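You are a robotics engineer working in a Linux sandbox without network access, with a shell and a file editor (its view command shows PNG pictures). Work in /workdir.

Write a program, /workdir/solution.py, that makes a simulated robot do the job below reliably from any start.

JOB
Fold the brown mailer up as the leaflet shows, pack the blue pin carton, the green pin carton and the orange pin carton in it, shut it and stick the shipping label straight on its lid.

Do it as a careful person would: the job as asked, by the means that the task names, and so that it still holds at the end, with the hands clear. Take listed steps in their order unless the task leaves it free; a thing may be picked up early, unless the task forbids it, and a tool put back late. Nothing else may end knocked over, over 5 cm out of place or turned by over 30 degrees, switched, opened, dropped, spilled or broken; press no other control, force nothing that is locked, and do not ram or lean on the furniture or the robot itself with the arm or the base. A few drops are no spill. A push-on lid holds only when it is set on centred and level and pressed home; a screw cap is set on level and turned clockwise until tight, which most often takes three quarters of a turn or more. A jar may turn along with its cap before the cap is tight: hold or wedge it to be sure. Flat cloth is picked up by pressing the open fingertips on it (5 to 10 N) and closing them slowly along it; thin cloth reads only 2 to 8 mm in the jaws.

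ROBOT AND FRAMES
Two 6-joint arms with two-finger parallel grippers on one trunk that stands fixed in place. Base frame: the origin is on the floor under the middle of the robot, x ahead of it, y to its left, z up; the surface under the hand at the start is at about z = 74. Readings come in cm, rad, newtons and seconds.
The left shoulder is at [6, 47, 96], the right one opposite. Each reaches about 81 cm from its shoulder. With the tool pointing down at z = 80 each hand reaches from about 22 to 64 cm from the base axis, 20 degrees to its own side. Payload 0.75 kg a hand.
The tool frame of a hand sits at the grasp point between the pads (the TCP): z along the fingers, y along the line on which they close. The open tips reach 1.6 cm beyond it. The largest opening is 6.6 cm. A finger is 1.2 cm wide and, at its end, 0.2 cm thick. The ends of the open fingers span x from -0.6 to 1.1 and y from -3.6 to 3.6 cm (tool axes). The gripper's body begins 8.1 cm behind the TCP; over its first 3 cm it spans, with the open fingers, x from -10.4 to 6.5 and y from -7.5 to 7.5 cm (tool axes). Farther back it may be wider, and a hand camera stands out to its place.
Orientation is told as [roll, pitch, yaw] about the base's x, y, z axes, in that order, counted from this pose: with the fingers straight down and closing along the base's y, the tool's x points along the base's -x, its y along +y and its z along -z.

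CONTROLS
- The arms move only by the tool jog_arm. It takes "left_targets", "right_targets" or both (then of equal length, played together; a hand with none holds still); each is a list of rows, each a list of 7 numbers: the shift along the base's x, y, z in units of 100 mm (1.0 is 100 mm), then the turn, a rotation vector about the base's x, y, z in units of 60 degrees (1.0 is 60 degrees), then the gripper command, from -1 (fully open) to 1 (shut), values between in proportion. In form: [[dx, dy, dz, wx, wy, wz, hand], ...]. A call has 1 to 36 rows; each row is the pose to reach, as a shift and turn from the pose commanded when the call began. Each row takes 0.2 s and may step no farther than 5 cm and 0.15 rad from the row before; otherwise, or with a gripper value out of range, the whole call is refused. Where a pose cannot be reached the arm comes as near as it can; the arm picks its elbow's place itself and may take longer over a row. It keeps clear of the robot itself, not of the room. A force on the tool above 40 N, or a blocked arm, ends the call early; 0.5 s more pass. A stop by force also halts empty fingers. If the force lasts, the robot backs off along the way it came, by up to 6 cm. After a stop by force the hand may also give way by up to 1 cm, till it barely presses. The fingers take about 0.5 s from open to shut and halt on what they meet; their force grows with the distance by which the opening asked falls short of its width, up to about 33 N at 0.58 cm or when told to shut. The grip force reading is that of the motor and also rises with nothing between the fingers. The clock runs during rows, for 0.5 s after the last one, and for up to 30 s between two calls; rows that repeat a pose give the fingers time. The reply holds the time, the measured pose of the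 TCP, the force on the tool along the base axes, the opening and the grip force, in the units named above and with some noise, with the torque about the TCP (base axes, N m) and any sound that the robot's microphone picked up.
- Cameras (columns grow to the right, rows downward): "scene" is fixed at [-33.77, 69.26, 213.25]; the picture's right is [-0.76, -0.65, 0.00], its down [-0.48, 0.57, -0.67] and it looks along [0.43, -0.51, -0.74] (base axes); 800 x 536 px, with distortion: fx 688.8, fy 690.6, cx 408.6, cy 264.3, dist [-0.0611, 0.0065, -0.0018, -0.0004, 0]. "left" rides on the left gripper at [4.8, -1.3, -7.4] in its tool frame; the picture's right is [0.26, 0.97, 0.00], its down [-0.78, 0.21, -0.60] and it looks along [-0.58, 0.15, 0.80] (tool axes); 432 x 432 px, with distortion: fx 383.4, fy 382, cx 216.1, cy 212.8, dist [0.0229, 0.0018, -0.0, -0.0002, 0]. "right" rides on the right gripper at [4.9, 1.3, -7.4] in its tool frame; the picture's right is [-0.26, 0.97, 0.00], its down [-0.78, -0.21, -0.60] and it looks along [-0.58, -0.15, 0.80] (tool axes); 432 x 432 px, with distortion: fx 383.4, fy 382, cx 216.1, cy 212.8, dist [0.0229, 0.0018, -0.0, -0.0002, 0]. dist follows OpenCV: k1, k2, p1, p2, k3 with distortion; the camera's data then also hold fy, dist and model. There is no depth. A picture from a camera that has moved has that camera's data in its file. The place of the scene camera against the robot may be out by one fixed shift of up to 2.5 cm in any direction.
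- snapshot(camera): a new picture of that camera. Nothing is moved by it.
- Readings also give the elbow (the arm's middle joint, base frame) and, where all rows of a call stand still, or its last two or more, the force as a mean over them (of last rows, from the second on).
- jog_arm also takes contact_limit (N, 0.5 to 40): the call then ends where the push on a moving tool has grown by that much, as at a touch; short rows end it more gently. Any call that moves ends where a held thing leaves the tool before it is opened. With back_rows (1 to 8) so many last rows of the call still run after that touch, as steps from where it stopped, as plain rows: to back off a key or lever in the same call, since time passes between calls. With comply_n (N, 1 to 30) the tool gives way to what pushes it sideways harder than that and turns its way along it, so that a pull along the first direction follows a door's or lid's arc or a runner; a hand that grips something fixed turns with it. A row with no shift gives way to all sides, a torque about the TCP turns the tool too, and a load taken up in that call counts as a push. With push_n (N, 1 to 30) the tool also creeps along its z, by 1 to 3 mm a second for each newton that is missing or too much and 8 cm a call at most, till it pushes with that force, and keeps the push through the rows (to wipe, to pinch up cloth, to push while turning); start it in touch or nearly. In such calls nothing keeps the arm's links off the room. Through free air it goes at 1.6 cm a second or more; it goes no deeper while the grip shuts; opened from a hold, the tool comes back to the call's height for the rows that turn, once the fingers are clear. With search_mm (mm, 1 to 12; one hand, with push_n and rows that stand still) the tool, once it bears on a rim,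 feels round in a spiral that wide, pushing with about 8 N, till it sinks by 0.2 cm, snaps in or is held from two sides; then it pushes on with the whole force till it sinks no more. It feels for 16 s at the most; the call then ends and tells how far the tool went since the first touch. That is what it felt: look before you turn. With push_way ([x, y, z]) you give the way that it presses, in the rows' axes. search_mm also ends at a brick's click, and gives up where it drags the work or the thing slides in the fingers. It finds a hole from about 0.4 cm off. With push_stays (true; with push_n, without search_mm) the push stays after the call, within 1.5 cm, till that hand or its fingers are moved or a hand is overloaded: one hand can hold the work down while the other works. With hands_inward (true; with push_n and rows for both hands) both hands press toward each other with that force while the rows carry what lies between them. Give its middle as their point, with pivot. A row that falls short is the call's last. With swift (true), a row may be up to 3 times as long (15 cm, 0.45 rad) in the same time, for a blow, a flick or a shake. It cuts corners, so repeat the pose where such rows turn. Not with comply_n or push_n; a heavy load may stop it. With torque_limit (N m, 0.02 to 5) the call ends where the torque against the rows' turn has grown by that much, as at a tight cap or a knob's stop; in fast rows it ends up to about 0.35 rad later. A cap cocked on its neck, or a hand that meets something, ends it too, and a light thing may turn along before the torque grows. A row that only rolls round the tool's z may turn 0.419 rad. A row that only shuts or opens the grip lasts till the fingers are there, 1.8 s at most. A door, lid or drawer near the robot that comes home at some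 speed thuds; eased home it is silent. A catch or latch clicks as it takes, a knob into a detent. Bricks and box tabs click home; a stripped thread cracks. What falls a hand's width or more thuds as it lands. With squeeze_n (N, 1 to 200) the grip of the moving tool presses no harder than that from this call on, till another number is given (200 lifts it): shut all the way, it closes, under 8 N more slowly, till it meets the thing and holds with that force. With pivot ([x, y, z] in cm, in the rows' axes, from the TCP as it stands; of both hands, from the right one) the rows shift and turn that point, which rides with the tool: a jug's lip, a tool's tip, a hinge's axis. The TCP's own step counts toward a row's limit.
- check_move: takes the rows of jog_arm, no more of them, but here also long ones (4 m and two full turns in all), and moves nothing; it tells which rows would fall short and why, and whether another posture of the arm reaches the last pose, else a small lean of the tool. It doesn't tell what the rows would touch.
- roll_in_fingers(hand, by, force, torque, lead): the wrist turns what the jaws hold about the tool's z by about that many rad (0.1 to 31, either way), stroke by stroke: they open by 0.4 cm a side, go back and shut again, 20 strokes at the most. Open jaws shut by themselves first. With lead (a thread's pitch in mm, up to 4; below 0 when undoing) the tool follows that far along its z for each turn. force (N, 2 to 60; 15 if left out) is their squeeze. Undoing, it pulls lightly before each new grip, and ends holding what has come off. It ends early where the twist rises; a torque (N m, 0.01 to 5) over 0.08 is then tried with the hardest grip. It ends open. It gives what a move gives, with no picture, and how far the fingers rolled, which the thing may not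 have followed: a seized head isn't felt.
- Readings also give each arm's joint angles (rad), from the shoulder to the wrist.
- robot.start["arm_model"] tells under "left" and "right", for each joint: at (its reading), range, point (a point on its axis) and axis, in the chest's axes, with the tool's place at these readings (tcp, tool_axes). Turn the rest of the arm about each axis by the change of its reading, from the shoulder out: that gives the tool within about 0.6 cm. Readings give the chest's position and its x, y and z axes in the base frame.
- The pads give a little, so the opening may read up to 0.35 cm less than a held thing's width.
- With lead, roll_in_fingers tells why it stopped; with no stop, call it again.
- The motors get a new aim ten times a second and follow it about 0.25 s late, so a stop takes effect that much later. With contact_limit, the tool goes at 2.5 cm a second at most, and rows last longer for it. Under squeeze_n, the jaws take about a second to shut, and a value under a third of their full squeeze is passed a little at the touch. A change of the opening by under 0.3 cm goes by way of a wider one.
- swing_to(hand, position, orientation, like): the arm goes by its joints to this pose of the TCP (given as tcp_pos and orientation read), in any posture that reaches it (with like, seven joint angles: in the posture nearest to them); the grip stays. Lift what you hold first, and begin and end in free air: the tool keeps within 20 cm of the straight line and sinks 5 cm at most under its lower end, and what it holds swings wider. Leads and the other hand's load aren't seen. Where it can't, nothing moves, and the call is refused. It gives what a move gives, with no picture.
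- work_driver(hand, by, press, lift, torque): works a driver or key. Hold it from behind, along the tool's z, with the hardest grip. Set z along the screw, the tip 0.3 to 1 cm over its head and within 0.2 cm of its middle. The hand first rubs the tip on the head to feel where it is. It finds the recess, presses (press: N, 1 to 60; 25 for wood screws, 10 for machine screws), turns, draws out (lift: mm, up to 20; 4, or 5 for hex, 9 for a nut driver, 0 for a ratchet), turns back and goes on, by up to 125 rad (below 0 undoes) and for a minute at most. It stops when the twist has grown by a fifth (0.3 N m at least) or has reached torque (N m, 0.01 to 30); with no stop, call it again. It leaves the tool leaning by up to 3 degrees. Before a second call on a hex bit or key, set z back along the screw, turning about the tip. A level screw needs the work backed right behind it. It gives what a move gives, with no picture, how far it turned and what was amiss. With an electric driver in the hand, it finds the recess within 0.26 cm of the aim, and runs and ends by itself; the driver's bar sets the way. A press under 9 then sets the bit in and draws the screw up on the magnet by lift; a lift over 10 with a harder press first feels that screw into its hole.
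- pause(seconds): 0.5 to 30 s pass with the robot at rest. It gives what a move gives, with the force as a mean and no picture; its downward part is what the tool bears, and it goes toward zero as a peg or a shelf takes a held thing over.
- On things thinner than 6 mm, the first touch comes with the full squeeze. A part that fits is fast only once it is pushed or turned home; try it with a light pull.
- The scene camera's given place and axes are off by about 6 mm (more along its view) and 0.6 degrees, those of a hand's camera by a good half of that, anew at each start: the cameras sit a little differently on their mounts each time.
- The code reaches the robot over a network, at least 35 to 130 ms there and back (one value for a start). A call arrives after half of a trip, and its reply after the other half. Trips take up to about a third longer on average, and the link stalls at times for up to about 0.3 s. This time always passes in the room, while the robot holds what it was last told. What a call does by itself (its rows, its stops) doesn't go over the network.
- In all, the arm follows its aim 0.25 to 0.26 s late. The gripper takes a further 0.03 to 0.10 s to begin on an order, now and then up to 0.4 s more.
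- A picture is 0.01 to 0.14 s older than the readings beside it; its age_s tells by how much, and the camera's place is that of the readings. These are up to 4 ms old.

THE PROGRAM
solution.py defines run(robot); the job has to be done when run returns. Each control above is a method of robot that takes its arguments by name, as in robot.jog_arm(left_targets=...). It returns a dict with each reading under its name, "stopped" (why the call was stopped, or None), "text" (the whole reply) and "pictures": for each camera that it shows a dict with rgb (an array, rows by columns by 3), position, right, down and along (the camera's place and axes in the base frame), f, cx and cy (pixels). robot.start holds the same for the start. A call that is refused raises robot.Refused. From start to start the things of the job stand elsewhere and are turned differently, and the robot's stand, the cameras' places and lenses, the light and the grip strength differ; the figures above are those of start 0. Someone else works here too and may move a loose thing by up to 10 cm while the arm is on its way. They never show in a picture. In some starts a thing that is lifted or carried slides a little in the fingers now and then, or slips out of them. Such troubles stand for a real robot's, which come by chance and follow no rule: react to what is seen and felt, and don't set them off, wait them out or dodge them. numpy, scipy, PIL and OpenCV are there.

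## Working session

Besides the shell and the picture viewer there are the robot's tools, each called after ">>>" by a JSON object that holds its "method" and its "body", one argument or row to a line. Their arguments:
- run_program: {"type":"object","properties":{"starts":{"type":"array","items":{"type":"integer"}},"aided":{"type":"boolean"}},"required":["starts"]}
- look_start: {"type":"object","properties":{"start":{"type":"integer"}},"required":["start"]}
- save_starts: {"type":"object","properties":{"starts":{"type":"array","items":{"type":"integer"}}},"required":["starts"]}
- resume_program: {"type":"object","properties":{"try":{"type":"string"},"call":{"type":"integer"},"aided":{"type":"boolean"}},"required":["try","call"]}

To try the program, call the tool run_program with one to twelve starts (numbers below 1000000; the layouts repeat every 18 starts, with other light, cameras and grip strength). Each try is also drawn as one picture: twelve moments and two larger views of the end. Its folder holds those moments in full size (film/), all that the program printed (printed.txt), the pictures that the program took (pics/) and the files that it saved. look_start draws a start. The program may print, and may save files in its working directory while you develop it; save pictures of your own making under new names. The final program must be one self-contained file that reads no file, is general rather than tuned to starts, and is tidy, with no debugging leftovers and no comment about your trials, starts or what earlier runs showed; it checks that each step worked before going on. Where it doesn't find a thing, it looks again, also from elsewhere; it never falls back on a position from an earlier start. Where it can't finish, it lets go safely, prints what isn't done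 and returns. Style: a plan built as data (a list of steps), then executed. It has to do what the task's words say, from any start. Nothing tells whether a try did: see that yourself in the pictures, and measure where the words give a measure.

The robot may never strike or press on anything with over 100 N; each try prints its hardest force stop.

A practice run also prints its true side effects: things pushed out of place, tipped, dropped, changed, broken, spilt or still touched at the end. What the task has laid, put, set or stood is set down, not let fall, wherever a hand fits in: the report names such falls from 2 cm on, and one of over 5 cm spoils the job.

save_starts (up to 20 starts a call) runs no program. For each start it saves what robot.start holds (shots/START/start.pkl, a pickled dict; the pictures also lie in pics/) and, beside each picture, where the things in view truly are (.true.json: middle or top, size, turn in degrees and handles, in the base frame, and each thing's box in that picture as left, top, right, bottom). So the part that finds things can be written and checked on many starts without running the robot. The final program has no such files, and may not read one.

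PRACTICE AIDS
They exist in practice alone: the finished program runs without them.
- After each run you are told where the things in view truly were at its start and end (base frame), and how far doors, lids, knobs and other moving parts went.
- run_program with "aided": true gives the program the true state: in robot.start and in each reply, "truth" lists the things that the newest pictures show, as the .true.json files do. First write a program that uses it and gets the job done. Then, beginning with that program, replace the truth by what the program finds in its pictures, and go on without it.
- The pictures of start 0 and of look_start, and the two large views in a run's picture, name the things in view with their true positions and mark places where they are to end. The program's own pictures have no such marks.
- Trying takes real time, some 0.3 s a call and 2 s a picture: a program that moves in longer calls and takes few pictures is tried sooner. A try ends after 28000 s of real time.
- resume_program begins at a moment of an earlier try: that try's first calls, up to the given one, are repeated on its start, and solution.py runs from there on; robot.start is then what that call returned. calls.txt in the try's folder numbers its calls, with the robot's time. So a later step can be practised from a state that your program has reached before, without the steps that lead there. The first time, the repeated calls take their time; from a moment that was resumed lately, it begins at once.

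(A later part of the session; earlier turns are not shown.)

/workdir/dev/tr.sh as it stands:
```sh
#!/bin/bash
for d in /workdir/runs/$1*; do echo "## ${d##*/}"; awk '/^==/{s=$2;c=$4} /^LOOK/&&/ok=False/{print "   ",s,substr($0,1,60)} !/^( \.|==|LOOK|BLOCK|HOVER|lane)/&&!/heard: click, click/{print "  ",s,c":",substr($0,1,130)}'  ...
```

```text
truly, at the end (base frame, cm): shipping label middle [38.9, 2.1, 81.4], turned -93.0 degrees; brown mailer left wall top middle [39.5, 12.6, 81.5], turned to 80.7 degrees (shut 90.0, open 0.0); brown mailer left front ear middle [36.0, 12.8, 77.9], turned to 89.7 degrees (shut 90.0, open 0.0); brown mailer right wall top middle [37.7, -8.4, 81.5], turned to 80.6 degrees (shut 90.0, open 0.0); brown mailer left outer wall middle [39.6, 12.9, 77.8], turned to 89.7 degrees (shut 90.0, open 0.0); brown mailer left inner wall middle [39.5, 12.2, 78.0], turned to 98.6 degrees (shut 90.0, open 0.0); brown mailer left lid wing middle [39.8, 11.6, 78.5], turned to 93.1 degrees (shut 90.0, open 0.0); brown mailer right front ear middle [34.2, -8.1, 77.9], turned to 89.7 degrees (shut 90.0, open 0.0); brown mailer right outer wall middle [37.7, -8.7, 77.8], turned to 89.7 degrees (shut 90.0, open 0.0); brown mailer right inner wall middle [37.8, -8.0, 78.0], turned to 98.7 degrees (shut 90.0, open 0.0); brown mailer right lid wing middle [38.1, -7.5, 78.5], turned to 93.2 degrees (shut 90.0, open 0.0); label feeder middle [46.2, -35.8, 77.7], turned -71.0 degrees; brown mailer lid middle [38.8, 2.1, 81.2], turned to 92.5 degrees (shut 90.0, open 0.0); brown mailer front wall middle [32.6, 2.6, 77.7], turned to 83.0 degrees (shut 90.0, open 0.0); brown mailer tuck flap middle [33.3, 2.5, 77.7], turned to 86.9 degrees (shut 90.0, open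 0.0); brown mailer back wall middle [44.3, 1.6, 77.8], turned to 89.9 degrees (shut 90.0, open 0.0)
truly, parts that move: brown mailer right outer wall turns from 90 (shut) to 0 (open) degrees: -0 at the start, -2.8 to 90.4 on the way, 89.7 at the end; brown mailer front wall turns from 90 (shut) to 0 (open) degrees: -0 at the start, -0 to 102.5 on the way, 83 at the end; brown mailer back wall turns from 90 (shut) to 0 (open) degrees: -0 at the start, -0 to 159.2 on the way, 89.9 at the end; brown mailer right front ear turns from 90 (shut) to 0 (open) degrees: -0 at the start, -0 to 156.8 on the way, 89.7 at the end; brown mailer right back ear turns from 90 (shut) to 0 (open) degrees: 0 at the start, -65.5 to 159.8 on the way, 89.5 at the end; brown mailer left inner wall turns from 90 (shut) to 0 (open) degrees: 0 at the start, 0 to 138.5 on the way, 98.6 at the end; brown mailer right wall top turns from 90 (shut) to 0 (open) degrees: 0 at the start, -3.6 to 90.3 on the way, 80.6 at the end; brown mailer left wall top turns from 90 (shut) to 0 (open) degrees: 0 at the start, -4.1 to 91 on the way, 80.7 at the end

start 48: the program ran to its end; ended at 652 s after 366 calls; force stops 0; side effects: none; picture: runs/095_start48/film.png
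truly, at the start (base frame, cm): brown mailer middle [29.1, -18.4, 74.1], turned -120.0 degrees; blue pin carton middle [31.7, 16.6, 74.8], turned 175.0 degrees; brown mailer inside top [29.5, -18.6, 74.3], turned -120.0 degrees; green pin carton middle [36.1, 23.2, 74.8], turned -6.0 degrees; orange pin carton middle [38.7, 31.1, 74.8], turned 174.0 degrees; shipping label middle [45.0, -49.7, 81.5], turned -93.0 degrees; brown mailer back wall middle [37.2, -23.0, 74.1], turned to -0.0 degrees (shut 90.0, open 0.0); brown mailer lid middle [45.1, -27.5, 74.1], turned to -0.0 degrees (shut 90.0, open 0.0); brown mailer left inner wall middle [40.2, 1.1, 74.1], turned to 0.0 degrees (shut 90.0, open 0.0); brown mailer left back ear middle [43.5, -11.6, 74.1], turned to 0.0 degrees (shut 90.0, open 0.0); brown mailer right back ear middle [30.6, -34.2, 74.1], turned to 0.0 degrees (shut 90.0, open 0.0); brown mailer left wall top middle [38.3, -2.3, 74.1], turned to 0.0 degrees (shut 90.0, open 0.0); brown mailer left lid wing middle [51.2, -16.7, 74.1], turned to 0.0 degrees (shut 90.0, open 0.0); brown mailer left front ear middle [27.6, -2.5, 74.1], turned to -0.0 degrees (shut 90.0, open 0.0); brown mailer right lid wing middle [38.9, -38.3, 74.1], turned to 0.0 degrees (shut 90.0, open 0.0); brown mailer tuck flap middle [52.7, -31.9, 74.1], turned to -0.0 degrees (shut 90.0, open 0.0)
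truly, at the end (base frame, cm): shipping label middle [39.0, 0.9, 81.4], turned -95.0 degrees; brown mailer left wall top middle [39.8, 11.4, 81.5], turned to 81.3 degrees (shut 90.0, open 0.0); brown mailer right wall top middle [38.2, -9.6, 81.5], turned to 81.8 degrees (shut 90.0, open 0.0); brown mailer left front ear middle [36.2, 11.6, 77.9], turned to 89.9 degrees (shut 90.0, open 0.0); brown mailer left outer wall middle [39.8, 11.7, 77.8], turned to 89.7 degrees (shut 90.0, open 0.0); brown mailer right front ear middle [34.7, -9.3, 77.9], turned to 89.9 degrees (shut 90.0, open 0.0); brown mailer left inner wall middle [39.7, 11.0, 78.0], turned to 98.1 degrees (shut 90.0, open 0.0); brown mailer left lid wing middle [40.0, 10.3, 78.5], turned to 94.3 degrees (shut 90.0, open 0.0); brown mailer right outer wall middle [38.2, -9.9, 77.8], turned to 89.7 degrees (shut 90.0, open 0.0); brown mailer right inner wall middle [38.3, -9.2, 78.0], turned to 97.6 degrees (shut 90.0, open 0.0); brown mailer lid middle [39.1, 0.9, 81.2], turned to 92.0 degrees (shut 90.0, open 0.0); brown mailer front wall middle [32.9, 1.3, 77.7], turned to 82.9 degrees (shut 90.0, open 0.0); brown mailer tuck flap middle [33.7, 1.3, 77.7], turned to 87.4 degrees (shut 90.0, open 0.0); brown mailer back wall middle [44.6, 0.5, 77.8], turned to 90.4 degrees (shut 90.0, open 0.0); label feeder middle [47.6, -49.9, 77.7], turned -93.0 degrees
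truly, parts that move: brown mailer back wall turns from 90 (shut) to 0 (open) degrees: -0 at the start, -0 to 160.1 on the way, 90.4 at the end; brown mailer lid turns from 90 (shut) to 0 (open) degrees: -0 at the start, -11.2 to 92 on the way, 92 at the end; brown mailer left inner wall turns from 90 (shut) to 0 (open) degrees: 0 at the start, -0.1 to 138.7 on the way, 98.1 at the end; brown mailer left back ear turns from 90 (shut) to 0 (open) degrees: 0 at the start, -68.8 to 162.4 on the way, 89.5 at the end; brown mailer right back ear turns from 90 (shut) to 0 (open) degrees: 0 at the start, -68.8 to 162.4 on the way, 89.5 at the end; brown mailer left wall top turns from 90 (shut) to 0 (open) degrees: 0 at the start, -3.6 to 86.5 on the way, 81.3 at the end; brown mailer left lid wing turns from 90 (shut) to 0 (open) degrees: 0 at the start, -6.8 to 172 on the way, 94.3 at the end; brown mailer left front ear turns from 90 (shut) to 0 (open) degrees: -0 at the start, -0 to 155.4 on the way, 89.9 at the end

start 55: the program ran to its end; ended at 613 s after 343 calls; force stops 0; side effects: none; picture: runs/095_start55/film.png
truly, at the start (base frame, cm): brown mailer middle [33.9, -4.5, 74.1], turned -116.0 degrees; blue pin carton middle [53.7, 19.5, 74.8], turned -32.0 degrees; brown mailer inside top [34.2, -4.7, 74.3], turned -116.0 degrees; green pin carton middle [44.9, 31.0, 74.8], turned -2.0 degrees; orange pin carton middle [33.7, 45.5, 74.8], turned -48.0 degrees; shipping label middle [36.4, -45.0, 81.5], turned -81.0 degrees; brown mailer left inner wall middle [43.8, 15.6, 74.1], turned to 0.0 degrees (shut 90.0, open 0.0); brown mailer left wall top middle [42.1, 12.0, 74.1], turned to 0.0 degrees (shut 90.0, open 0.0);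 brown mailer left front ear middle [31.4, 11.2, 74.1], turned to -0.0 degrees (shut 90.0, open 0.0); brown mailer left outer wall middle [40.3, 8.5, 74.1], turned to -0.0 degrees (shut 90.0, open 0.0); brown mailer right outer wall middle [27.4, -17.5, 74.1], turned to -0.0 degrees (shut 90.0, open 0.0); brown mailer back wall middle [42.2, -8.7, 74.1], turned to -0.0 degrees (shut 90.0, open 0.0); brown mailer right back ear middle [36.3, -20.2, 74.1], turned to 0.0 degrees (shut 90.0, open 0.0); brown mailer right wall top middle [25.6, -21.1, 74.1], turned to 0.0 degrees (shut 90.0, open 0.0); brown mailer front wall middle [25.5, -0.4, 74.1], turned to -0.0 degrees (shut 90.0, open 0.0); brown mailer right front ear middle [19.9, -12.1, 74.1], turned to -0.0 degrees (shut 90.0, open 0.0)
truly, at the end (base frame, cm): shipping label middle [38.6, 2.0, 81.4], turned -92.0 degrees; brown mailer left wall top middle [38.8, 12.6, 81.5], turned to 78.8 degrees (shut 90.0, open 0.0); brown mailer left front ear middle [35.2, 12.7, 77.9], turned to 89.6 degrees (shut 90.0, open 0.0); brown mailer right wall top middle [38.0, -8.5, 81.5], turned to 79.2 degrees (shut 90.0, open 0.0); brown mailer left outer wall middle [38.8, 12.9, 77.8], turned to 89.7 degrees (shut 90.0, open 0.0); brown mailer left inner wall middle [38.8, 12.2, 78.0], turned to 100.5 degrees (shut 90.0, open 0.0); brown mailer left lid wing middle [38.9, 11.5, 78.5], turned to 94.6 degrees (shut 90.0, open 0.0); brown mailer right front ear middle [34.4, -8.3, 77.9], turned to 89.8 degrees (shut 90.0, open 0.0); brown mailer right outer wall middle [38.0, -8.8, 77.8], turned to 89.7 degrees (shut 90.0, open 0.0); brown mailer right inner wall middle [38.0, -8.1, 78.0], turned to 100.1 degrees (shut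 90.0, open 0.0); label feeder middle [39.0, -44.6, 77.7], turned -81.0 degrees; brown mailer lid middle [38.4, 2.1, 81.2], turned to 91.5 degrees (shut 90.0, open 0.0); brown mailer front wall middle [32.3, 2.3, 77.7], turned to 82.8 degrees (shut 90.0, open 0.0); brown mailer tuck flap middle [33.0, 2.3, 77.7], turned to 88.0 degrees (shut 90.0, open 0.0); brown mailer back wall middle [44.0, 1.8, 77.8], turned to 90.9 degrees (shut 90.0, open 0.0)
truly, parts that move: brown mailer left inner wall turns from 90 (shut) to 0 (open) degrees: 0 at the start, 0 to 135.4 on the way, 100.5 at the end; brown mailer left wall top turns from 90 (shut) to 0 (open) degrees: 0 at the start, -3.6 to 90.8 on the way, 78.8 at the end; brown mailer left front ear turns from 90 (shut) to 0 (open) degrees: -0 at the start, -0 to 155.9 on the way, 89.6 at the end; brown mailer left outer wall turns from 90 (shut) to 0 (open) degrees: -0 at the start, -1.1 to 90.5 on the way, 89.7 at the end; brown mailer right outer wall turns from 90 (shut) to 0 (open) degrees: -0 at the start, -0.4 to 90.4 on the way, 89.7 at the end; brown mailer back wall turns from 90 (shut) to 0 (open) degrees: -0 at the start, -0 to 152.4 on the way, 90.9 at the end; brown mailer right back ear turns from 90 (shut) to 0 (open) degrees: 0 at the start, -41.6 to 160.7 on the way, 89.5 at the end; brown mailer right wall top turns from 90 (shut) to 0 (open) degrees: 0 at the start, -3.5 to 90.6 on the way, 79.2 at the end

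start 56: the program ran to its end; ended at 664 s after 364 calls; force stops 0; side effects: none; picture: runs/095_start56/film.png
truly, at the start (base frame, cm): brown mailer middle [32.5, 13.6, 74.1], turned -110.0 degrees; blue pin carton middle [45.3, 55.8, 74.8], turned 16.0 degrees; brown mailer inside top [32.9, 13.4, 74.3], turned -110.0 degrees; green pin carton middle [51.7, 34.1, 74.8], turned -104.0 degrees; orange pin carton middle [26.7, 43.2, 74.8], turned 39.0 degrees; shipping label middle [49.5, -32.1, 81.5], turned -67.0 degrees; brown mailer right outer wall middle [27.5, 0.0, 74.1], turned to -0.0 degrees (shut 90.0, open 0.0); brown mailer right front ear middle [19.4, 4.5, 74.1], turned to -0.0 degrees (shut 90.0, open 0.0); brown mailer right wall top middle [26.2, -3.8, 74.1], turned to 0.0 degrees (shut 90.0, open 0.0); brown mailer right back ear middle [36.6, -1.8, 74.1], turned to 0.0 degrees (shut 90.0, open 0.0); brown mailer front wall middle [23.8, 16.8, 74.1], turned to -0.0 degrees (shut 90.0, open 0.0); brown mailer right inner wall middle [24.8, -7.5, 74.1], turned to 0.0 degrees (shut 90.0, open 0.0); brown mailer back wall middle [41.3, 10.4, 74.1], turned to -0.0 degrees (shut 90.0, open 0.0); brown mailer left inner wall middle [40.2, 34.6, 74.1], turned to 0.0 degrees (shut 90.0, open 0.0); brown mailer left wall top middle [38.8, 30.9, 74.1], turned to 0.0 degrees (shut 90.0, open 0.0); brown mailer right lid wing middle [45.5, -4.4, 74.1], turned to 0.0 degrees (shut 90.0, open 0.0)
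truly, at the end (base frame, cm): shipping label middle [39.9, 1.5, 81.4], turned -91.0 degrees; brown mailer left wall top middle [40.2, 12.3, 81.5], turned to 78.0 degrees (shut 90.0, open 0.0); brown mailer left front ear middle [36.6, 12.5, 78.0], turned to 89.8 degrees (shut 90.0, open 0.0); brown mailer right wall top middle [39.2, -8.7, 81.5], turned to 77.3 degrees (shut 90.0, open 0.0); brown mailer left outer wall middle [40.2, 12.6, 77.8], turned to 89.7 degrees (shut 90.0, open 0.0); brown mailer left inner wall middle [40.2, 11.9, 78.0], turned to 101.3 degrees (shut 90.0, open 0.0); brown mailer left lid wing middle [40.4, 11.3, 78.5], turned to 94.2 degrees (shut 90.0, open 0.0); brown mailer right front ear middle [35.6, -8.5, 78.0], turned to 89.7 degrees (shut 90.0, open 0.0); brown mailer right outer wall middle [39.2, -9.0, 77.8], turned to 89.7 degrees (shut 90.0, open 0.0); brown mailer right inner wall middle [39.2, -8.3, 78.0], turned to 102.0 degrees (shut 90.0, open 0.0); brown mailer right lid wing middle [39.4, -7.7, 78.5], turned to 93.9 degrees (shut 90.0, open 0.0); label feeder middle [51.9, -31.0, 77.7], turned -67.0 degrees; brown mailer lid middle [39.7, 1.8, 81.2], turned to 91.4 degrees (shut 90.0, open 0.0); brown mailer front wall middle [33.6, 2.1, 77.7], turned to 82.7 degrees (shut 90.0, open 0.0); brown mailer tuck flap middle [34.3, 2.1, 77.7], turned to 88.1 degrees (shut 90.0, open 0.0); brown mailer back wall middle [45.3, 1.5, 77.8], turned to 91.0 degrees (shut 90.0, open 0.0)
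truly, parts that move: brown mailer right outer wall turns from 90 (shut) to 0 (open) degrees: -0 at the start, -1.2 to 90.4 on the way, 89.7 at the end; brown mailer right front ear turns from 90 (shut) to 0 (open) degrees: -0 at the start, -0 to 157.9 on the way, 89.7 at the end; brown mailer right wall top turns from 90 (shut) to 0 (open) degrees: 0 at the start, -3.3 to 85.4 on the way, 77.3 at the end; brown mailer right back ear turns from 90 (shut) to 0 (open) degrees: 0 at the start, -58 to 157.4 on the way, 89.5 at the end; brown mailer front wall turns from 90 (shut) to 0 (open) degrees: -0 at the start, -0 to 100.9 on the way, 82.7 at the end; brown mailer right inner wall turns from 90 (shut) to 0 (open) degrees: 0 at the start, 0 to 138.1 on the way, 102 at the end; brown mailer back wall turns from 90 (shut) to 0 (open) degrees: -0 at the start, -0 to 156.8 on the way, 91 at the end; brown mailer left inner wall turns from 90 (shut) to 0 (open) degrees: 0 at the start, 0 to 137.6 on the way, 101.3 at the end

start 58: the program ran to its end; ended at 664 s after 364 calls; force stops 1, the hardest at 49 N; side effects: none; picture: runs/095_start58/film.png
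truly, at the start (base frame, cm): brown mailer middle [34.8, -12.6, 74.1], turned -123.0 degrees; blue pin carton middle [26.9, 18.6, 74.8], turned 12.0 degrees; brown mailer inside top [35.1, -12.8, 74.3], turned -123.0 degrees; green pin carton middle [45.5, 21.8, 74.8], turned 12.0 degrees; orange pin carton middle [37.5, 40.9, 74.8], turned -131.0 degrees; shipping label middle [50.0, -43.7, 81.5], turned -75.0 degrees; brown mailer back wall middle [42.6, -17.7, 74.1], turned to -0.0 degrees (shut 90.0, open 0.0); brown mailer lid middle [50.3, -22.6, 74.1], turned to -0.0 degrees (shut 90.0, open 0.0); brown mailer right back ear middle [35.4, -28.5, 74.1], turned to 0.0 degrees (shut 90.0, open 0.0); brown mailer right lid wing middle [43.5, -33.0, 74.1], turned to 0.0 degrees (shut 90.0, open 0.0); brown mailer right outer wall middle [26.9, -24.8, 74.1], turned to -0.0 degrees (shut 90.0, open 0.0); brown mailer tuck flap middle [57.7, -27.4, 74.1], turned to -0.0 degrees (shut 90.0, open 0.0); brown mailer left back ear middle [49.6, -6.6, 74.1], turned to 0.0 degrees (shut 90.0, open 0.0); brown mailer left lid wing middle [57.0, -12.1, 74.1], turned to 0.0 degrees (shut 90.0, open 0.0); brown mailer right wall top middle [24.8, -28.1, 74.1], turned to 0.0 degrees (shut 90.0, open 0.0); brown mailer left front ear middle [34.2, 3.3, 74.1], turned to -0.0 degrees (shut 90.0, open 0.0)
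truly, at the end (base frame, cm): brown mailer middle [38.4, 2.4, 74.1], turned -89.0 degrees; shipping label middle [38.5, 2.3, 81.4], turned -90.0 degrees; brown mailer left wall top middle [38.3, 12.9, 81.5], turned to 78.7 degrees (shut 90.0, open 0.0); brown mailer left front ear middle [34.7, 12.8, 78.0], turned to 89.9 degrees (shut 90.0, open 0.0); brown mailer left outer wall middle [38.3, 13.2, 77.8], turned to 89.7 degrees (shut 90.0, open 0.0); brown mailer left inner wall middle [38.3, 12.5, 78.0], turned to 100.7 degrees (shut 90.0, open 0.0); brown mailer left lid wing middle [38.5, 11.6, 78.6], turned to 101.0 degrees (shut 90.0, open 0.0); brown mailer right wall top middle [38.5, -8.1, 81.5], turned to 79.0 degrees (shut 90.0, open 0.0); brown mailer right front ear middle [34.9, -8.2, 78.0], turned to 89.9 degrees (shut 90.0, open 0.0); brown mailer right outer wall middle [38.5, -8.5, 77.8], turned to 89.7 degrees (shut 90.0, open 0.0); brown mailer right inner wall middle [38.5, -7.8, 78.0], turned to 100.4 degrees (shut 90.0, open 0.0); brown mailer lid middle [38.5, 2.4, 81.2], turned to 91.9 degrees (shut 90.0, open 0.0); brown mailer front wall middle [32.3, 2.3, 77.7], turned to 82.7 degrees (shut 90.0, open 0.0); brown mailer tuck flap middle [33.0, 2.3, 77.7], turned to 87.5 degrees (shut 90.0, open 0.0); brown mailer back wall middle [44.0, 2.4, 77.8], turned to 90.5 degrees (shut 90.0, open 0.0); label feeder middle [52.5, -43.0, 77.7], turned -75.0 degrees
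truly, parts that move: brown mailer back wall turns from 90 (shut) to 0 (open) degrees: -0 at the start, -0 to 157.3 on the way, 90.5 at the end; brown mailer lid turns from 90 (shut) to 0 (open) degrees: -0 at the start, -12.6 to 91.9 on the way, 91.9 at the end; brown mailer right back ear turns from 90 (shut) to 0 (open) degrees: 0 at the start, -58.9 to 157.2 on the way, 89.5 at the end; brown mailer right lid wing turns from 90 (shut) to 0 (open) degrees: 0 at the start, -1.4 to 172 on the way, 101 at the end; brown mailer right outer wall turns from 90 (shut) to 0 (open) degrees: -0 at the start, -1.5 to 90.4 on the way, 89.7 at the end; brown mailer tuck flap turns from 90 (shut) to 0 (open) degrees: -0 at the start, -1.6 to 115.8 on the way, 87.5 at the end; brown mailer left back ear turns from 90 (shut) to 0 (open) degrees: 0 at the start, -58.9 to 166.5 on the way, 89.5 at the end; brown mailer left lid wing turns from 90 (shut) to 0 (open) degrees: 0 at the start, -3.7 to 172 on the way, 101 at the end

start 59: the program ran to its end; ended at 663 s after 380 calls; force stops 0; side effects: none; picture: runs/095_start59/film.png
truly, at the start (base frame, cm): brown mailer middle [30.0, -4.6, 74.1], turned -74.0 degrees; blue pin carton middle [40.6, 30.5, 74.8], turned -8.0 degrees; brown mailer inside top [30.4, -4.5, 74.3], turned -74.0 degrees; green pin carton middle [33.8, 37.0, 74.8], turned 3.0 degrees; orange pin carton middle [42.5, 49.4, 74.8], turned -54.0 degrees; shipping label middle [45.7, -34.4, 81.5], turned -85.0 degrees; brown mailer front wall middle [21.1, -7.1, 74.1], turned to -0.0 degrees (shut 90.0, open 0.0); brown mailer back wall middle [39.0, -2.1, 74.1], turned to -0.0 degrees (shut 90.0, open 0.0); brown mailer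 right front ear middle [24.7, -19.6, 74.1], turned to -0.0 degrees (shut 90.0, open 0.0); brown mailer right outer wall middle [33.9, -18.6, 74.1], turned to -0.0 degrees (shut 90.0, open 0.0); brown mailer right back ear middle [42.3, -14.7, 74.1], turned to 0.0 degrees (shut 90.0, open 0.0); brown mailer left front ear middle [17.7, 5.5, 74.1], turned to -0.0 degrees (shut 90.0, open 0.0); brown mailer right wall top middle [35.0, -22.4, 74.1], turned to 0.0 degrees (shut 90.0, open 0.0); brown mailer left outer wall middle [26.1, 9.4, 74.1], turned to -0.0 degrees (shut 90.0, open 0.0); brown mailer left back ear middle [35.3, 10.4, 74.1], turned to 0.0 degrees (shut 90.0, open 0.0); brown mailer right inner wall middle [36.0, -26.2, 74.1], turned to 0.0 degrees (shut 90.0, open 0.0)
truly, at the end (base frame, cm): shipping label middle [38.6, 1.9, 81.4], turned -89.0 degrees; brown mailer left wall top middle [38.6, 12.5, 81.5], turned to 78.6 degrees (shut 90.0, open 0.0); brown mailer left front ear middle [35.0, 12.5, 78.0], turned to 89.7 degrees (shut 90.0, open 0.0); brown mailer left outer wall middle [38.6, 12.8, 77.8], turned to 89.7 degrees (shut 90.0, open 0.0); brown mailer right wall top middle [38.4, -8.6, 81.5], turned to 78.5 degrees (shut 90.0, open 0.0); brown mailer left inner wall middle [38.6, 12.1, 78.0], turned to 100.7 degrees (shut 90.0, open 0.0); brown mailer left lid wing middle [38.8, 11.5, 78.5], turned to 93.4 degrees (shut 90.0, open 0.0); brown mailer right front ear middle [34.8, -8.5, 78.0], turned to 89.7 degrees (shut 90.0, open 0.0); brown mailer right outer wall middle [38.4, -8.9, 77.8], turned to 89.7 degrees (shut 90.0, open 0.0); brown mailer right inner wall middle [38.4, -8.2, 78.0], turned to 100.9 degrees (shut 90.0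, open 0.0); label feeder middle [48.3, -34.2, 77.7], turned -85.0 degrees; brown mailer lid middle [38.5, 2.0, 81.2], turned to 91.4 degrees (shut 90.0, open 0.0); brown mailer front wall middle [32.4, 2.0, 77.7], turned to 82.8 degrees (shut 90.0, open 0.0); brown mailer tuck flap middle [33.1, 2.0, 77.7], turned to 88.1 degrees (shut 90.0, open 0.0); brown mailer back wall middle [44.1, 1.9, 77.8], turned to 91.0 degrees (shut 90.0, open 0.0)
truly, parts that move: brown mailer front wall turns from 90 (shut) to 0 (open) degrees: -0 at the start, -0.6 to 102.3 on the way, 82.8 at the end; brown mailer back wall turns from 90 (shut) to 0 (open) degrees: -0 at the start, -0 to 157.2 on the way, 91 at the end; brown mailer right front ear turns from 90 (shut) to 0 (open) degrees: -0 at the start, -0 to 157 on the way, 89.7 at the end; brown mailer right outer wall turns from 90 (shut) to 0 (open) degrees: -0 at the start, -0.7 to 90.4 on the way, 89.7 at the end; brown mailer right back ear turns from 90 (shut) to 0 (open) degrees: 0 at the start, -59 to 158.4 on the way, 89.5 at the end; brown mailer left front ear turns from 90 (shut) to 0 (open) degrees: -0 at the start, -0 to 155.7 on the way, 89.7 at the end; brown mailer right wall top turns from 90 (shut) to 0 (open) degrees: 0 at the start, -3.6 to 88.4 on the way, 78.5 at the end; brown mailer left outer wall turns from 90 (shut) to 0 (open) degrees: -0 at the start, -0.1 to 90.4 on the way, 89.7 at the end

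start 54: the program ran to its end; ended at 670 s after 379 calls; force stops 0; side effects: none; picture: runs/095_start54/film.png
truly, at the start (base frame, cm): brown mailer middle [32.5, -18.5, 74.1], turned -100.0 degrees; blue pin carton middle [54.3, 12.3, 74.8], turned 23.0 degrees; brown mailer inside top [32.9, -18.6, 74.3], turned -100.0 degrees; green pin carton middle [39.7, 23.6, 74.8], turned -7.0 degrees; orange pin carton middle [59.0, 23.5, 74.8], turned -173.0 degrees; shipping label middle [36.8, -55.5, 81.5], turned -114.0 degrees; brown mailer left inner wall middle [36.5, 3.5, 74.1], turned to 0.0 degrees (shut 90.0, open 0.0); brown mailer right back ear middle [39.2, -33.0, 74.1], turned to 0.0 degrees (shut 90.0, open 0.0); brown mailer left wall top middle [35.8, -0.3, 74.1], turned to 0.0 degrees (shut 90.0, open 0.0); brown mailer back wall middle [41.7, -20.2, 74.1], turned to -0.0 degrees (shut 90.0, open 0.0); brown mailer right outer wall middle [29.9, -32.8, 74.1], turned to -0.0 degrees (shut 90.0, open 0.0); brown mailer left outer wall middle [35.1, -4.2, 74.1], turned to -0.0 degrees (shut 90.0, open 0.0); brown mailer right lid wing middle [48.4, -34.0, 74.1], turned to 0.0 degrees (shut 90.0, open 0.0); brown mailer right wall top middle [29.2, -36.7, 74.1], turned to 0.0 degrees (shut 90.0, open 0.0); brown mailer left front ear middle [25.8, -4.1, 74.1], turned to -0.0 degrees (shut 90.0, open 0.0); brown mailer lid middle [50.7, -21.8, 74.1], turned to -0.0 degrees (shut 90.0, open 0.0)
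truly, at the end (base frame, cm): brown mailer middle [38.2, 2.0, 74.1], turned -94.0 degrees; shipping label middle [38.4, 1.7, 81.4], turned -92.0 degrees; brown mailer left wall top middle [38.9, 12.5, 81.5], turned to 81.1 degrees (shut 90.0, open 0.0); brown mailer left front ear middle [35.3, 12.7, 77.9], turned to 89.6 degrees (shut 90.0, open 0.0); brown mailer right wall top middle [37.5, -8.5, 81.5], turned to 80.5 degrees (shut 90.0, open 0.0); brown mailer left outer wall middle [38.9, 12.8, 77.8], turned to 89.7 degrees (shut 90.0, open 0.0); brown mailer left inner wall middle [38.9, 12.1, 78.0], turned to 98.3 degrees (shut 90.0, open 0.0); brown mailer left lid wing middle [39.3, 11.4, 78.5], turned to 94.1 degrees (shut 90.0, open 0.0); brown mailer right front ear middle [34.0, -8.3, 77.9], turned to 89.5 degrees (shut 90.0, open 0.0); brown mailer right outer wall middle [37.5, -8.9, 77.8], turned to 89.7 degrees (shut 90.0, open 0.0); brown mailer right inner wall middle [37.6, -8.2, 78.0], turned to 98.8 degrees (shut 90.0, open 0.0); brown mailer lid middle [38.5, 1.9, 81.2], turned to 93.3 degrees (shut 90.0, open 0.0); brown mailer front wall middle [32.1, 2.4, 77.7], turned to 83.0 degrees (shut 90.0, open 0.0); brown mailer tuck flap middle [33.0, 2.3, 77.7], turned to 86.0 degrees (shut 90.0, open 0.0); brown mailer back wall middle [43.9, 1.6, 77.8], turned to 89.1 degrees (shut 90.0, open 0.0); label feeder middle [39.2, -56.6, 77.7], turned -114.0 degrees
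truly, parts that move: brown mailer left inner wall turns from 90 (shut) to 0 (open) degrees: 0 at the start, 0 to 134.4 on the way, 98.3 at the end; brown mailer right back ear turns from 90 (shut) to 0 (open) degrees: 0 at the start, -65.3 to 158.3 on the way, 89.5 at the end; brown mailer left wall top turns from 90 (shut) to 0 (open) degrees: 0 at the start, -3.4 to 90.2 on the way, 81.1 at the end; brown mailer back wall turns from 90 (shut) to 0 (open) degrees: -0 at the start, -0 to 159.3 on the way, 89.1 at the end; brown mailer right outer wall turns from 90 (shut) to 0 (open) degrees: -0 at the start, -2.1 to 90.4 on the way, 89.7 at the end; brown mailer left outer wall turns from 90 (shut) to 0 (open) degrees: -0 at the start, -2 to 90.4 on the way, 89.7 at the end; brown mailer right lid wing turns from 90 (shut) to 0 (open) degrees: 0 at the start, -1.3 to 172 on the way, 94.4 at the end; brown mailer right wall top turns from 90 (shut) to 0 (open) degrees: 0 at the start, -3.6 to 89 on the way, 80.5 at the end
```

```bash
cd /workdir/dev; ./tr.sh 095; grep -h "in tray" ../runs/095*/out.txt | awk '{printf "%s ",$4}'
```

```text
## 095_start42
   roll_side_left 209:    ! 215 ['stopped in row 2 (left hand): the held thing left the tool; the commanded pose is now the measured one']
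## 095_start43
   roll_side_left 209:    ! 215 ['stopped in row 2 (left hand): the held thing left the tool; the commanded pose is now the measured one']
   roll_side_left 209:    ! 216 ['stopped in row 1 (left hand): the held thing left the tool; the commanded pose is now the measured one']
   roll_side_left 209:    ! 217 ['stopped in row 1 (left hand): the held thing left the tool; the commanded pose is now the measured one']
## 095_start44
   flatten_top_right 151:    ! 157 ['stopped in row 1 (right hand): the force on the tool passed its limit at 40 N (the readings are from after the stop); t
   flatten_top_right 151: flatten top: the arms were stopped: stopped in row 1 (right hand): the force on the tool passed its limit at 40 N (the readings ar
## 095_start45
   make_room 27: make room: the carton is not in the hand
   roll_side_left 214:    ! 220 ['stopped in row 2 (left hand): the held thing left the tool; the commanded pose is now the measured one']
   lock_side_left 233: lock side: the left wall has not clicked home
   lock_side_left+ 287:    ! 288 ['stopped in row 6 (left hand): the held thing left the tool; the commanded pose is now the measured one']
   lay_label 387: lay label: the label is not on the lid
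## 095_start46
   roll_side_left 215:    ! 221 ['stopped in row 2 (left hand): the held thing left the tool; the commanded pose is now the measured one']
   lock_side_left 234:    ! 235 ['stopped in row 6 (left hand): the held thing left the tool; the commanded pose is now the measured one']
   lock_side_left 234:    ! 236 ['stopped in row 1 (left hand): the held thing left the tool; the commanded pose is now the measured one']
## 095_start47
   make_room 27: make room: the carton is not in the hand
   roll_side_right 150:    ! 156 ['stopped in row 2 (right hand): the held thing left the tool; the commanded pose is now the measured one']
## 095_start48
    square_walls_right LOOK 10 [155] r ok=False flaw=0.069 m=104 sh=0.63 e[-0.33  0
## 095_start54
   roll_side_right 164:    ! 170 ['stopped in row 2 (right hand): the held thing left the tool; the commanded pose is now the measured one']
   roll_side_right 164:    ! 171 ['stopped in row 1 (right hand): the held thing left the tool; the commanded pose is now the measured one']
## 095_start55
   roll_side_right 138:    ! 144 ['stopped in row 2 (right hand): the held thing left the tool; the commanded pose is now the measured one']
   lock_side_right 157:    ! 158 ['stopped in row 6 (right hand): the held thing left the tool; the commanded pose is now the measured one']
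   roll_side_left 202:    ! 208 ['stopped in row 2 (left hand): the held thing left the tool; the commanded pose is now the measured one']
   roll_side_left 202:    ! 209 ['stopped in row 1 (left hand): the held thing left the tool; the commanded pose is now the measured one']
## 095_start56
   roll_side_left 213:    ! 218 ['stopped in row 3 (left hand): the held thing left the tool; the commanded pose is now the measured one']
## 095_start58
   roll_side_right 140:    ! 146 ['stopped in row 2 (right hand): the held thing left the tool; the commanded pose is now the measured one']
   roll_side_right 140:    ! 147 ['stopped in row 1 (right hand): the held thing left the tool; the commanded pose is now the measured one']
   roll_side_right 140:    ! 148 ['stopped in row 1 (right hand): the held thing left the tool; the commanded pose is now the measured one']
   shut_lid 313:    ! 318 ['stopped in row 34 (left hand): the force on the tool passed its limit at 49 N (the readings are from after the stop); t
   shut_lid 313: shut lid: the arms were stopped: stopped in row 34 (left hand): the force on the tool passed its limit at 49 N (the readings are f
## 095_start59
   start_back 76: start back: the back crease stands at 11 degrees
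   roll_side_right 156:    ! 162 ['stopped in row 2 (right hand): the held thing left the tool; the commanded pose is now the measured one']
   roll_side_left 221:    ! 227 ['stopped in row 2 (left hand): the held thing left the tool; the commanded pose is now the measured one']
   pack_carton3 284: pack carton: the carton is not in the hand
0.106 0.127 0.15 0.104 0.126 0.153 0.105 0.124 0.153 0.105 0.161 0.154 0.128 0.133 0.159 0.106 0.133 0.151 0.128 0.14 0.151 0.112 0.151 0.154 0.107 0.123 0.151 0.105 0.132 0.143 0.102 0.122 0.154 0.095 0.126 0.0 0.148 
```

```bash
cd /workdir/dev; cp job.py job_v6.py; cp see.py see_v6.py; cp arms.py arms_v6.py; sed -n '/^== shut_lid /,/^== take_label/p' ../runs/095_start58/out.txt | cut -c1-260 | sed -E 's/ (L|R)(o|t|i|fe|be)[=~]-?[0-9]+//g'; echo; sed -n '/^== shut_lid /,/^== take_label/p' ../runs/095_start59/out.txt | cut -c1-260 | sed -E 's/ (L|R)(o|t|i|fe|be)[=~]-?[0-9]+//g'; echo; sed -n '/^== take_label /,$p' ../runs/095_start45/out.txt | cut -c1-170 | sed 's/|.*//'; sed -n '/^== flatten_top_right /,/^== lock/p' ../runs/095_start44/out.txt | cut -c1-170 | sed 's/|.*//' | head -14; sed -n 634,686p job.py
```

```text
== shut_lid call 313 t 545.7
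 .[314] shut_lid:809 l: e[0.3 0.7 0.1] F[-4.  2. -1.] w6.61 r: e[0.  0.1 0.4] F[ 1. -0. -2.] w6.58 | [38.9  2.2] y-2 t0 front~84 back=91 lid=20 tuck=58 Lw=102 Rw=101
 .[315] shut_lid:810 l: e[-0.5 -0.4  0.6] F[-3.  5.  7.] w4.06 | [38.9  2.2] y-2 t0 front=84 back=91 lid=44 tuck=112 Lw=101 Rw=101
 .[316] shut_lid:811 l: e[-0.3 -0.3  0.6] F[-2.  0.  5.] w3.92 | [39.   2.2] y-2 t0 front=84 back=91 lid=60 tuck=113 Lw=101 Rw=101
 .[317] shut_lid:812 l: e[ 0.4 -0.3  0.9] F[-2.  3.  4.] w3.86 | [39.   2.2] y-2 t0 front=83 back=91 lid=65 tuck=101 Lw=101 Rw=101
   ! 318 ['stopped in row 34 (left hand): the force on the tool passed its limit at 49 N (the readings are from after the stop); the commanded pose is now the measured one']
 .[318] shut_lid:815 l: e[0. 0. 0.] F[-2.  2.  4.] w0.96 | [38.9  2.2] y-2 t0 front=83 back=91 lid=68 tuck=100 Lw=102 Rw~101
shut lid: the arms were stopped: stopped in row 34 (left hand): the force on the tool passed its limit at 49 N (the readings are from after the stop); the commanded pose is now the measured one
 .[319] recover:941 l: e[0.5 0.1 0.4] F[2. 1. 0.] w3.42 r: e[0. 0. 0.] F[ 0. -0.  0.] w6.58 | [38.4  2.4] y0 t0 front=83 back=91 lid=67 tuck=100 Lw=102 Rw~101
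 .[320] recover:942 l: e[-0.2 -0.2 -0.2] F[ 0. -0. -1.] w3.48 r: e[ 0.1  0.  -0.2] F[ 0.  0. -2.] w6.58 | [38.4  2.4] y0 t0 front=83 back=91 lid=40 tuck=63 Lw=101 Rw=101
LOOK 26 [323] lr ok=True flaw=0.054 m=297 sh=0.89 e[-0.73 -0.2 ] y0.7-14 Lw=101-10-13-5 Rw=101-7
== shut_lid+ call 323 t 569.8
 .[324] shut_lid:809 l: e[-0.2  0.3  0. ] F[-3.  3. -0.] w6.41 r: e[-0.2 -0.1 -0.2] F[ 0.  1. -3.] w6.58 | [38.4  2.4] y0 t0 front=83 back~91 lid=40 tuck=63 Lw=101 Rw=101
 .[325] shut_lid:810 l: e[-0.8 -0.3  0.2] F[-6.  6.  3.] w3.8 | [38.4  2.4] y0 t0 front=83 back=91 lid=54 tuck=106 Lw=101 Rw=101
 .[326] shut_lid:811 l: e[-0.7 -0.4  0.1] F[-2. -1.  3.] w3.94 | [38.5  2.4] y0 t0 front=83 back=91 lid=67 tuck=106 Lw=101 Rw=101
 .[327] shut_lid:812 l: e[ 0.4 -0.1  0.7] F[-2.  3.  4.] w3.83 | [38.4  2.4] y0 t0 front=83 back=91 lid=67 tuck=100 Lw=101 Rw=101
 .[328] shut_lid:815 l: e[-0.1  0.1  0.2] F[-1.  2. 22.] w1.04 | [38.4  2.4] y1 t0 front=83 back=91 lid=91 tuck=88 Lw=101 Rw~101
 .[329] shut_lid:816 l: e[-0.1  0.1 -0.1] F[ 1.  0. -3.] w1.1 | [38.4  2.4] y1 t0 front=83 back=91 lid=91 tuck=88 Lw=101 Rw~101
LOOK 27 [332] lr ok=True flaw=0.003 m=391 sh=0.87 e[-0.7  -0.15] y-0.0-15-5 Lw=101-10-14-7 Rw=101-7
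== take_label call 332 t 594.0

== shut_lid call 340 t 569.6
 .[341] shut_lid:809 l: e[0.1 0.3 0.2] F[-5.  2.  0.] w6.6 r: e[ 0.2  0.1 -0. ] F[-1.  0. -3.] w6.6 | [38.5  1.9] y-1 t0 front~84 back=91 lid=16 tuck=58 Lw=94 Rw=94
 .[342] shut_lid:810 l: e[-0.4 -0.4  0.7] F[-4.  3.  4.] w3.95 | [38.5  1.9] y-1 t0 front=84 back=91 lid=45 tuck=113 Lw=93 Rw=94
 .[343] shut_lid:811 l: e[-0.3 -0.4  0.6] F[-2. -1.  4.] w4.3 | [38.5  1.9] y-1 t0 front=84 back=91 lid=59 tuck=114 Lw=93 Rw=94
 .[344] shut_lid:812 l: e[ 0.2 -0.4  1. ] F[-2.  3.  5.] w3.83 | [38.5  1.9] y-1 t0 front=83 back=91 lid=65 tuck=101 Lw=93 Rw=94
 .[345] shut_lid:815 l: e[0.1 0.2 0.2] F[-0.  1. 19.] w0.9 | [38.5  2. ] y-1 t0 front=83 back=91 lid=91 tuck=88 Lw=93 Rw~94
 .[346] shut_lid:816 l: e[ 0.2  0.1 -0.1] F[ 1. -0. -2.] w0.95 | [38.5  2. ] y-1 t0 front=83 back=91 lid=91 tuck=88 Lw=93 Rw~94
LOOK 31 [349] lr ok=True flaw=0.002 m=385 sh=0.91 e[-0.49  0.23] y0.5-12-6-9-11
== take_label call 349 t 594.8

== take_label call 381 t 654.7
BLOCK 17 label (array([ 37.55, -43.75]), -34) ([37.1, -44.2, 81.5], -34.0, 0)
 .[384] take_label:836 r: e[-0.1  0.2  0.1] F[1. 0. 1.] w3.01 
 .[386] take_label:838 r: e[0.3 0.2 0.6] F[-14.  -4.  25.] w0.04 
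 .[387] take_label:839 r: e[0.1 0.1 0.1] F[-0. -0. -3.] w0.0 
== lay_label call 387 t 666.2
 .[388] lay_label:861 r: e[ 0.2 -0.1 -0.1] F[-2. -3.  1.] w0.0 
 .[390] lay_label:863 r: e[ 0.2  0.1 -0.2] F[1. 1. 2.] w0.0 
LOOK 29 [392] l ok=True flaw=0.002 m=168 sh=0.79 e[0.19 0.45] y0.2 back=91+0 front=83+1 Lt=81-6 Rbe=90-7 Rfe=90-12 Rt=81-18
BLOCK 18 label (array([39.5 ,  1.52]), -17) ([39.2, 1.0, 82.2], -17.0, 6)
 .[393] lay_label:869 r: e[ 0.3 -0.  -0.1] F[-1. -2.  1.] w0.0 
LOOK 30 [395] l ok=True flaw=0.002 m=145 sh=0.77 e[0.22 0.44] y0.2 back=91+0 front=83+1 Lt=81-6 Rbe=90-7 Rfe=90-12 Rt=81-20
BLOCK 19 label None ([38.8, 1.7, 82.2], -5.0, 8)
LOOK 31 [397] ll ok=True flaw=0.003 m=244 sh=0.74 e[0.08 0.52] y0.2 back=91-0 front=83+1 Rbe=90-7 Rfe=90-13 Rt=81-22
BLOCK 20 label None ([38.8, 1.7, 82.2], -5.0, 8)
lay label: the label is not on the lid
 .[398] recover:941 l: e[ 0.1  0.1 -0. ] F[ 2. -2. -1.] w6.58 r: e[0.1 0.1 0.1] F[-1. -2.  0.] w2.51 
 .[399] recover:942 l: e[ 0.1  0.2 -0.4] F[-2.  0. -2.] w6.58 r: e[ 0.2  0.1 -0.4] F[ 2.  3. -2.] w2.51 
LOOK 32 [402] lr ok=True flaw=0.001 m=311 sh=0.76 e[0.25 0.42] y0.3 Lfe=90-7 Lt=81-5 Rfe=90-13 Rt=81-24
== take_label+ call 402 t 684.3
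BLOCK 21 label None ([38.7, 1.4, 81.4], -3.0, 2)
BLOCK 22 label None ([38.7, 1.4, 81.4], -3.0, 2)
BLOCK 23 label None ([38.7, 1.4, 81.4], -3.0, 2)
BLOCK 24 label None ([38.7, 1.4, 81.4], -3.0, 2)
BLOCK 25 label None ([38.7, 1.4, 81.4], -3.0, 2)
BLOCK 26 label None ([38.7, 1.4, 81.4], -3.0, 2)
BLOCK 27 label (array([39.35,  1.64]), -2) ([38.7, 1.4, 81.4], -3.0, 2)
 .[417] take_label:836 r: e[0.3 0.6 1.5] F[-6. -9. 15.] w2.84 
 .[419] take_label:838 r: e[ 0.5 -0.1  0. ] F[-1. -4.  9.] w0.0 
 .[420] take_label:839 r: e[-0.2 -0.1 -1.4] F[ 2.  2. -4.] w0.0 
== lay_label+ call 420 t 706.8
 .[421] lay_label:861 r: e[-0.3 -0.2 -1.1] F[-1. -3.  2.] w0.0 
 .[423] lay_label:863 r: e[ 0.2 -0.1 -0.2] F[1. 1. 2.] w0.0 
LOOK 33 [425] l ok=True flaw=0.008 m=96 sh=0.68 e[-0.79  0.41] y-0.3 back=91-8 front=83+7 Lt=81-7 Rbe=90-6 Rfe=90-12 Ri=96+4 Rt=84-26
BLOCK 28 label (array([40.38,  4.82]), -5) ([40.2, 4.1, 81.4], -4.0, 2)
 .[426] lay_label:869 r: e[ 0.1 -0.1 -0.5] F[ 2.  2. -3.] w0.0 
LOOK 34 [428] l ok=True flaw=0.016 m=89 sh=0.53 e[-0.97  0.91] y-0.2 back=91-9 front=83+7 Lt=81-7 Rbe=90-6 Rfe=90-12 Ri=96+4 Rt=84-27
BLOCK 29 label (array([40.34,  5.01]), -5) ([40.2, 4.1, 81.4], -4.0, 2)
 .[429] lay_label:869 r: e[ 0.1 -0.1 -0.6] F[ 2.  2. -3.] w0.0 
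LOOK 35 [431] l ok=True flaw=0.015 m=98 sh=0.51 e[-0.88  0.92] y-0.2 back=91-7 front=83+9 Lt=81-7 Rbe=90-6 Rfe=90-12 Ri=96+4 Rt=84-27
BLOCK 30 label (array([40.31,  5.08]), -4) ([40.2, 4.1, 81.4], -4.0, 2)
 .[432] lay_label:869 r: e[ 0.1 -0.2 -0.6] F[ 2.  2. -3.] w0.0 
LOOK 36 [434] l ok=True flaw=0.015 m=98 sh=0.51 e[-0.92  0.92] y-0.3 back=91-8 front=83+10 Lt=81-7 Rbe=90-7 Rfe=90-12 Rt=84-27
BLOCK 31 label (array([40.31,  5.12]), -4) ([40.2, 4.1, 81.4], -4.0, 2)
 .[435] lay_label:869 r: e[ 0.2 -0.2 -0.5] F[ 2.  2. -3.] w0.0 
 .[436] touch_down:111 l: e[0.1 0.2 0.1] F[-3.  3.  0.] w3.96 
 .[437] touch_down:112 l: e[-0.   0.1  0.2] F[ 1. -0.  2.] w3.96 
 .[439] touch_down:115 l: e[ 0.   0.1 -0. ] F[-3.  4.  1.] w3.96 
 .[440] touch_down:115 l: e[ 0.2 -0.   0.2] F[-0.  0.  1.] w3.96 
 .[441] touch_down:115 l: e[ 0.2 -0.   0.2] F[ 0. -1.  2.] w3.96 
 .[442] touch_down:115 l: e[ 0.2 -0.   0.4] F[2. 2. 8.] w3.94 
 .[443] press:124 l: e[ 0.1  0.  -0. ] F[ 2. -2. 10.] w3.92 
 .[444] lay_label:871 l: e[-0.   0.2 -0.1] F[-0.  1.  7.] w3.94 r: e[ 0.2 -0.2 -0.4] F[ 1.  3. -4.] w1.21 
 .[445] lay_label:872 l: e[-0.   0.2 -0.1] F[-1.  1.  6.] w3.94 r: e[ 0.3 -0.  -0.3] F[ 1.  2. -3.] w1.21 
 .[446] lay_label:873 l: e[-0.   0.2 -0.1] F[-0.  0.  6.] w3.94 r: e[-0.1  0.4  0.1] F[3. 2. 0.] w1.21 
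 .[447] lift_off:128 l: e[ 0.1  0.1 -0.3] F[-0.  1. -2.] w3.96 
== stick_label call 447 t 742.5
 .[448] stick_label:883 l: e[-0.1  0.1  0. ] F[-3.  5.  0.] w2.16 
 .[450] stick_label:885 l: e[-0.   0.4 -0.4] F[-0. -0. -2.] w2.16 
 .[452] stick_label:885 l: e[ 0.1  0.3 -0.4] F[-1. -1. -2.] w6.01 
 .[453] lift_off:128 l: e[-0.1  0.2 -0.3] F[-1.  0. -2.] w6.01 
LOOK 37 [455] l ok=True flaw=0.016 m=119 sh=0.56 e[-1.06  0.93] y-0.2 back=91-8 front=83+11 Lbe=90-4 Lfe=90-8 Lo=90-11 Lt=81-7 Rt=84-27
BLOCK 32 label (array([40.29,  5.09]), -4) ([40.2, 4.1, 81.4], -4.0, 2)
== end call 455 t 772.4
 .[456] stand_clear:951 l: e[0.2 0.  0.2] F[ 3. -2.  1.] w6.51 r: e[-0.1  0.1  0.1] F[ 1.  0. -0.] w6.6 
== flatten_top_right call 151 t 247.0
 .[152] flatten_top:656 l: e[-0.  -0.  -0.2] F[ 1. -1. 20.] w0.22 r: e[-0.5  0.5  0.1] F[-1. -3.  0.] w4.84 
 .[153] flatten_top:657 l: e[-0.  -0.  -0.2] F[ 1. -1. 21.] w0.22 r: e[-0.7  0.4 -0.6] F[-0. -4. 10.] w4.97 
 .[154] flatten_top:661 l: e[-0.  -0.  -0.2] F[ 0. -1. 20.] w0.22 r: e[-0.2  0.4 -0.1] F[3. 0. 9.] w4.97 
 .[155] flatten_top:661 l: e[-0.  -0.  -0.2] F[-0.  0. 19.] w0.22 r: e[-1.1  0.5 -1.1] F[ 6.  2. 11.] w5.05 
 .[156] flatten_top:661 l: e[-0.1  0.  -0.2] F[ 1. -1. 19.] w0.22 r: e[-0.2  0.1 -0.2] F[-2. -9. 26.] w5.01 
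   ! 157 ['stopped in row 1 (right hand): the force on the tool passed its limit at 40 N (the readings are from after the stop); the commanded pose is now the measured on
 .[157] flatten_top:661 r: e[0. 0. 0.] F[-0. -0.  4.] w5.03 
flatten top: the arms were stopped: stopped in row 1 (right hand): the force on the tool passed its limit at 40 N (the readings are from after the stop); the commanded po
 .[158] recover:941 r: e[0.1 0.  0.1] F[ 0.  1. -1.] w6.59 
 .[159] recover:942 r: e[0.1 0.2 0.2] F[ 1. -1. -2.] w6.59 
LOOK 11 [161] r ok=True flaw=0.005 m=121 sh=0.80 e[-0.15 -0.01] y0.0 back=85-1 front=85+0 Ri=71+6 Rt=44-12
== square_walls_right+ call 161 t 262.9
 .[162] square_walls:570 r: e[ 0.3 -0.   0.2] F[4. 3. 1.] w6.59 
def bear_on(job, hand, stages):
    """Presses stage by stage, each from where the hand has got to, till both tabs have been heard to click."""
    arms, slip = job.arms, np.zeros(3)
    for lean, down in stages:
        if arms.clicks < 2:
            T, push, width = astride(job, hand, lean, -2, down, 3.2)
            arms.go(step=0.5, angle=0.09, hold=1, **{hand: way(shifted(T, slip), push, width)})
            slip += arms.at(hand)[:3, 3] - arms.aim[hand][:3, 3]


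def flatten_top(job, hand):
    """With one finger backing the outer wall, the other one's flat end presses the narrow top strip down."""
    arms, s = job.arms, SIDE[hand]

    def backing(swing, up, down=0.0, thrust=4.0):
        R = rz(s * np.radians(swing)) @ rx(-s * np.radians(32)) @ ry(np.radians(np.interp(swing, (0, 72), (-18, 6)))) @ DOWN
        spot = np.array([np.interp(swing, (0, 30), (0.5, 1.1)), s * 2.4, 1.6])
        return way(job.aimed([-2.4, s * 10.97, 5.7 + up], R, spot), job.toward([0, -s * thrust, -down]), 4.8)

    def pressing(swing, tilt, down, thrust):
        T, spot = arms.at(hand), TIP - [0, s * 2.5, 0]
        return way(tip(apply(T, spot), turn(job.toward(np.radians([s * tilt, 0, s * swing]))) @ T[:3, :3], spot), job.toward([0, -s * thrust, -down]))
    arms.go(step=1.2, **{hand: [astride(job, hand, 15, 1.5, reach=2.2, up=0.3), backing(0, 0.8), backing(40, 0.9), backing(72, 0.9)]})
    arms.go(step=0.5, hold=1, **{hand: backing(72, 0, 14, 5)})
    if (arms.at(hand) - arms.aim[hand])[2, 3] > 0.9:
        raise Trouble(f'the {hand} hand is not astride the wall')
    for stage in ((-15, 0, 16, 6), (0, 0, 26, 9), (0, 5, 31, 7), (0, 4, 32, 4), (10, -6, 12, 5)):
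        arms.go(angle=0.08, **{hand: pressing(*stage)})
    arms.go(step=0.5, **{hand: backing(72, 0.9)})
    arms.go(step=1.2, **{hand: [backing(40, 0.9), backing(0, 0.8)]})


def lock_side(job, hand):
    """Squeezes the side wall shut and presses it down till its tabs click into the base."""
    arms = job.arms
    arms.go(step=1.2, **{hand: [caliper(job, hand, bend) for bend in (110, 130, 145, 160)]})
    for _ in range(3):
        arms.go(step=1.2, **{hand: astride(job, hand, 3, 1.0, 0, 3.2)})
        arms.options = {'squeeze_n': 24}
        arms.go(hold=4, **{hand: astride(job, hand, 3, -2, 0, 3.2)})
        bear_on(job, hand, ((6, 24), (2, 29), (6, 31), (0, 33), (5, 33), (-2, 33)))
        arms.options = {'squeeze_n': 200}
        arms.go(hold=1, **{hand: [way(None, ZERO), way(None, None, 1.9)]})
        if arms.clicks >= 2:
            break
    arms.go(**{hand: [way(None, None, 3.0), astride(job, hand, 0, 2, up=5)]})
    if arms.clicks < (2 if job.attempt < 2 else 1):
        raise Trouble(f'the {hand} wall has not clicked home')
    job.folds.update({hand + ' outer': 90, hand + ' top': 82, hand + ' inner': 98})
    job.look([hand])


# ---- Packing ----
```

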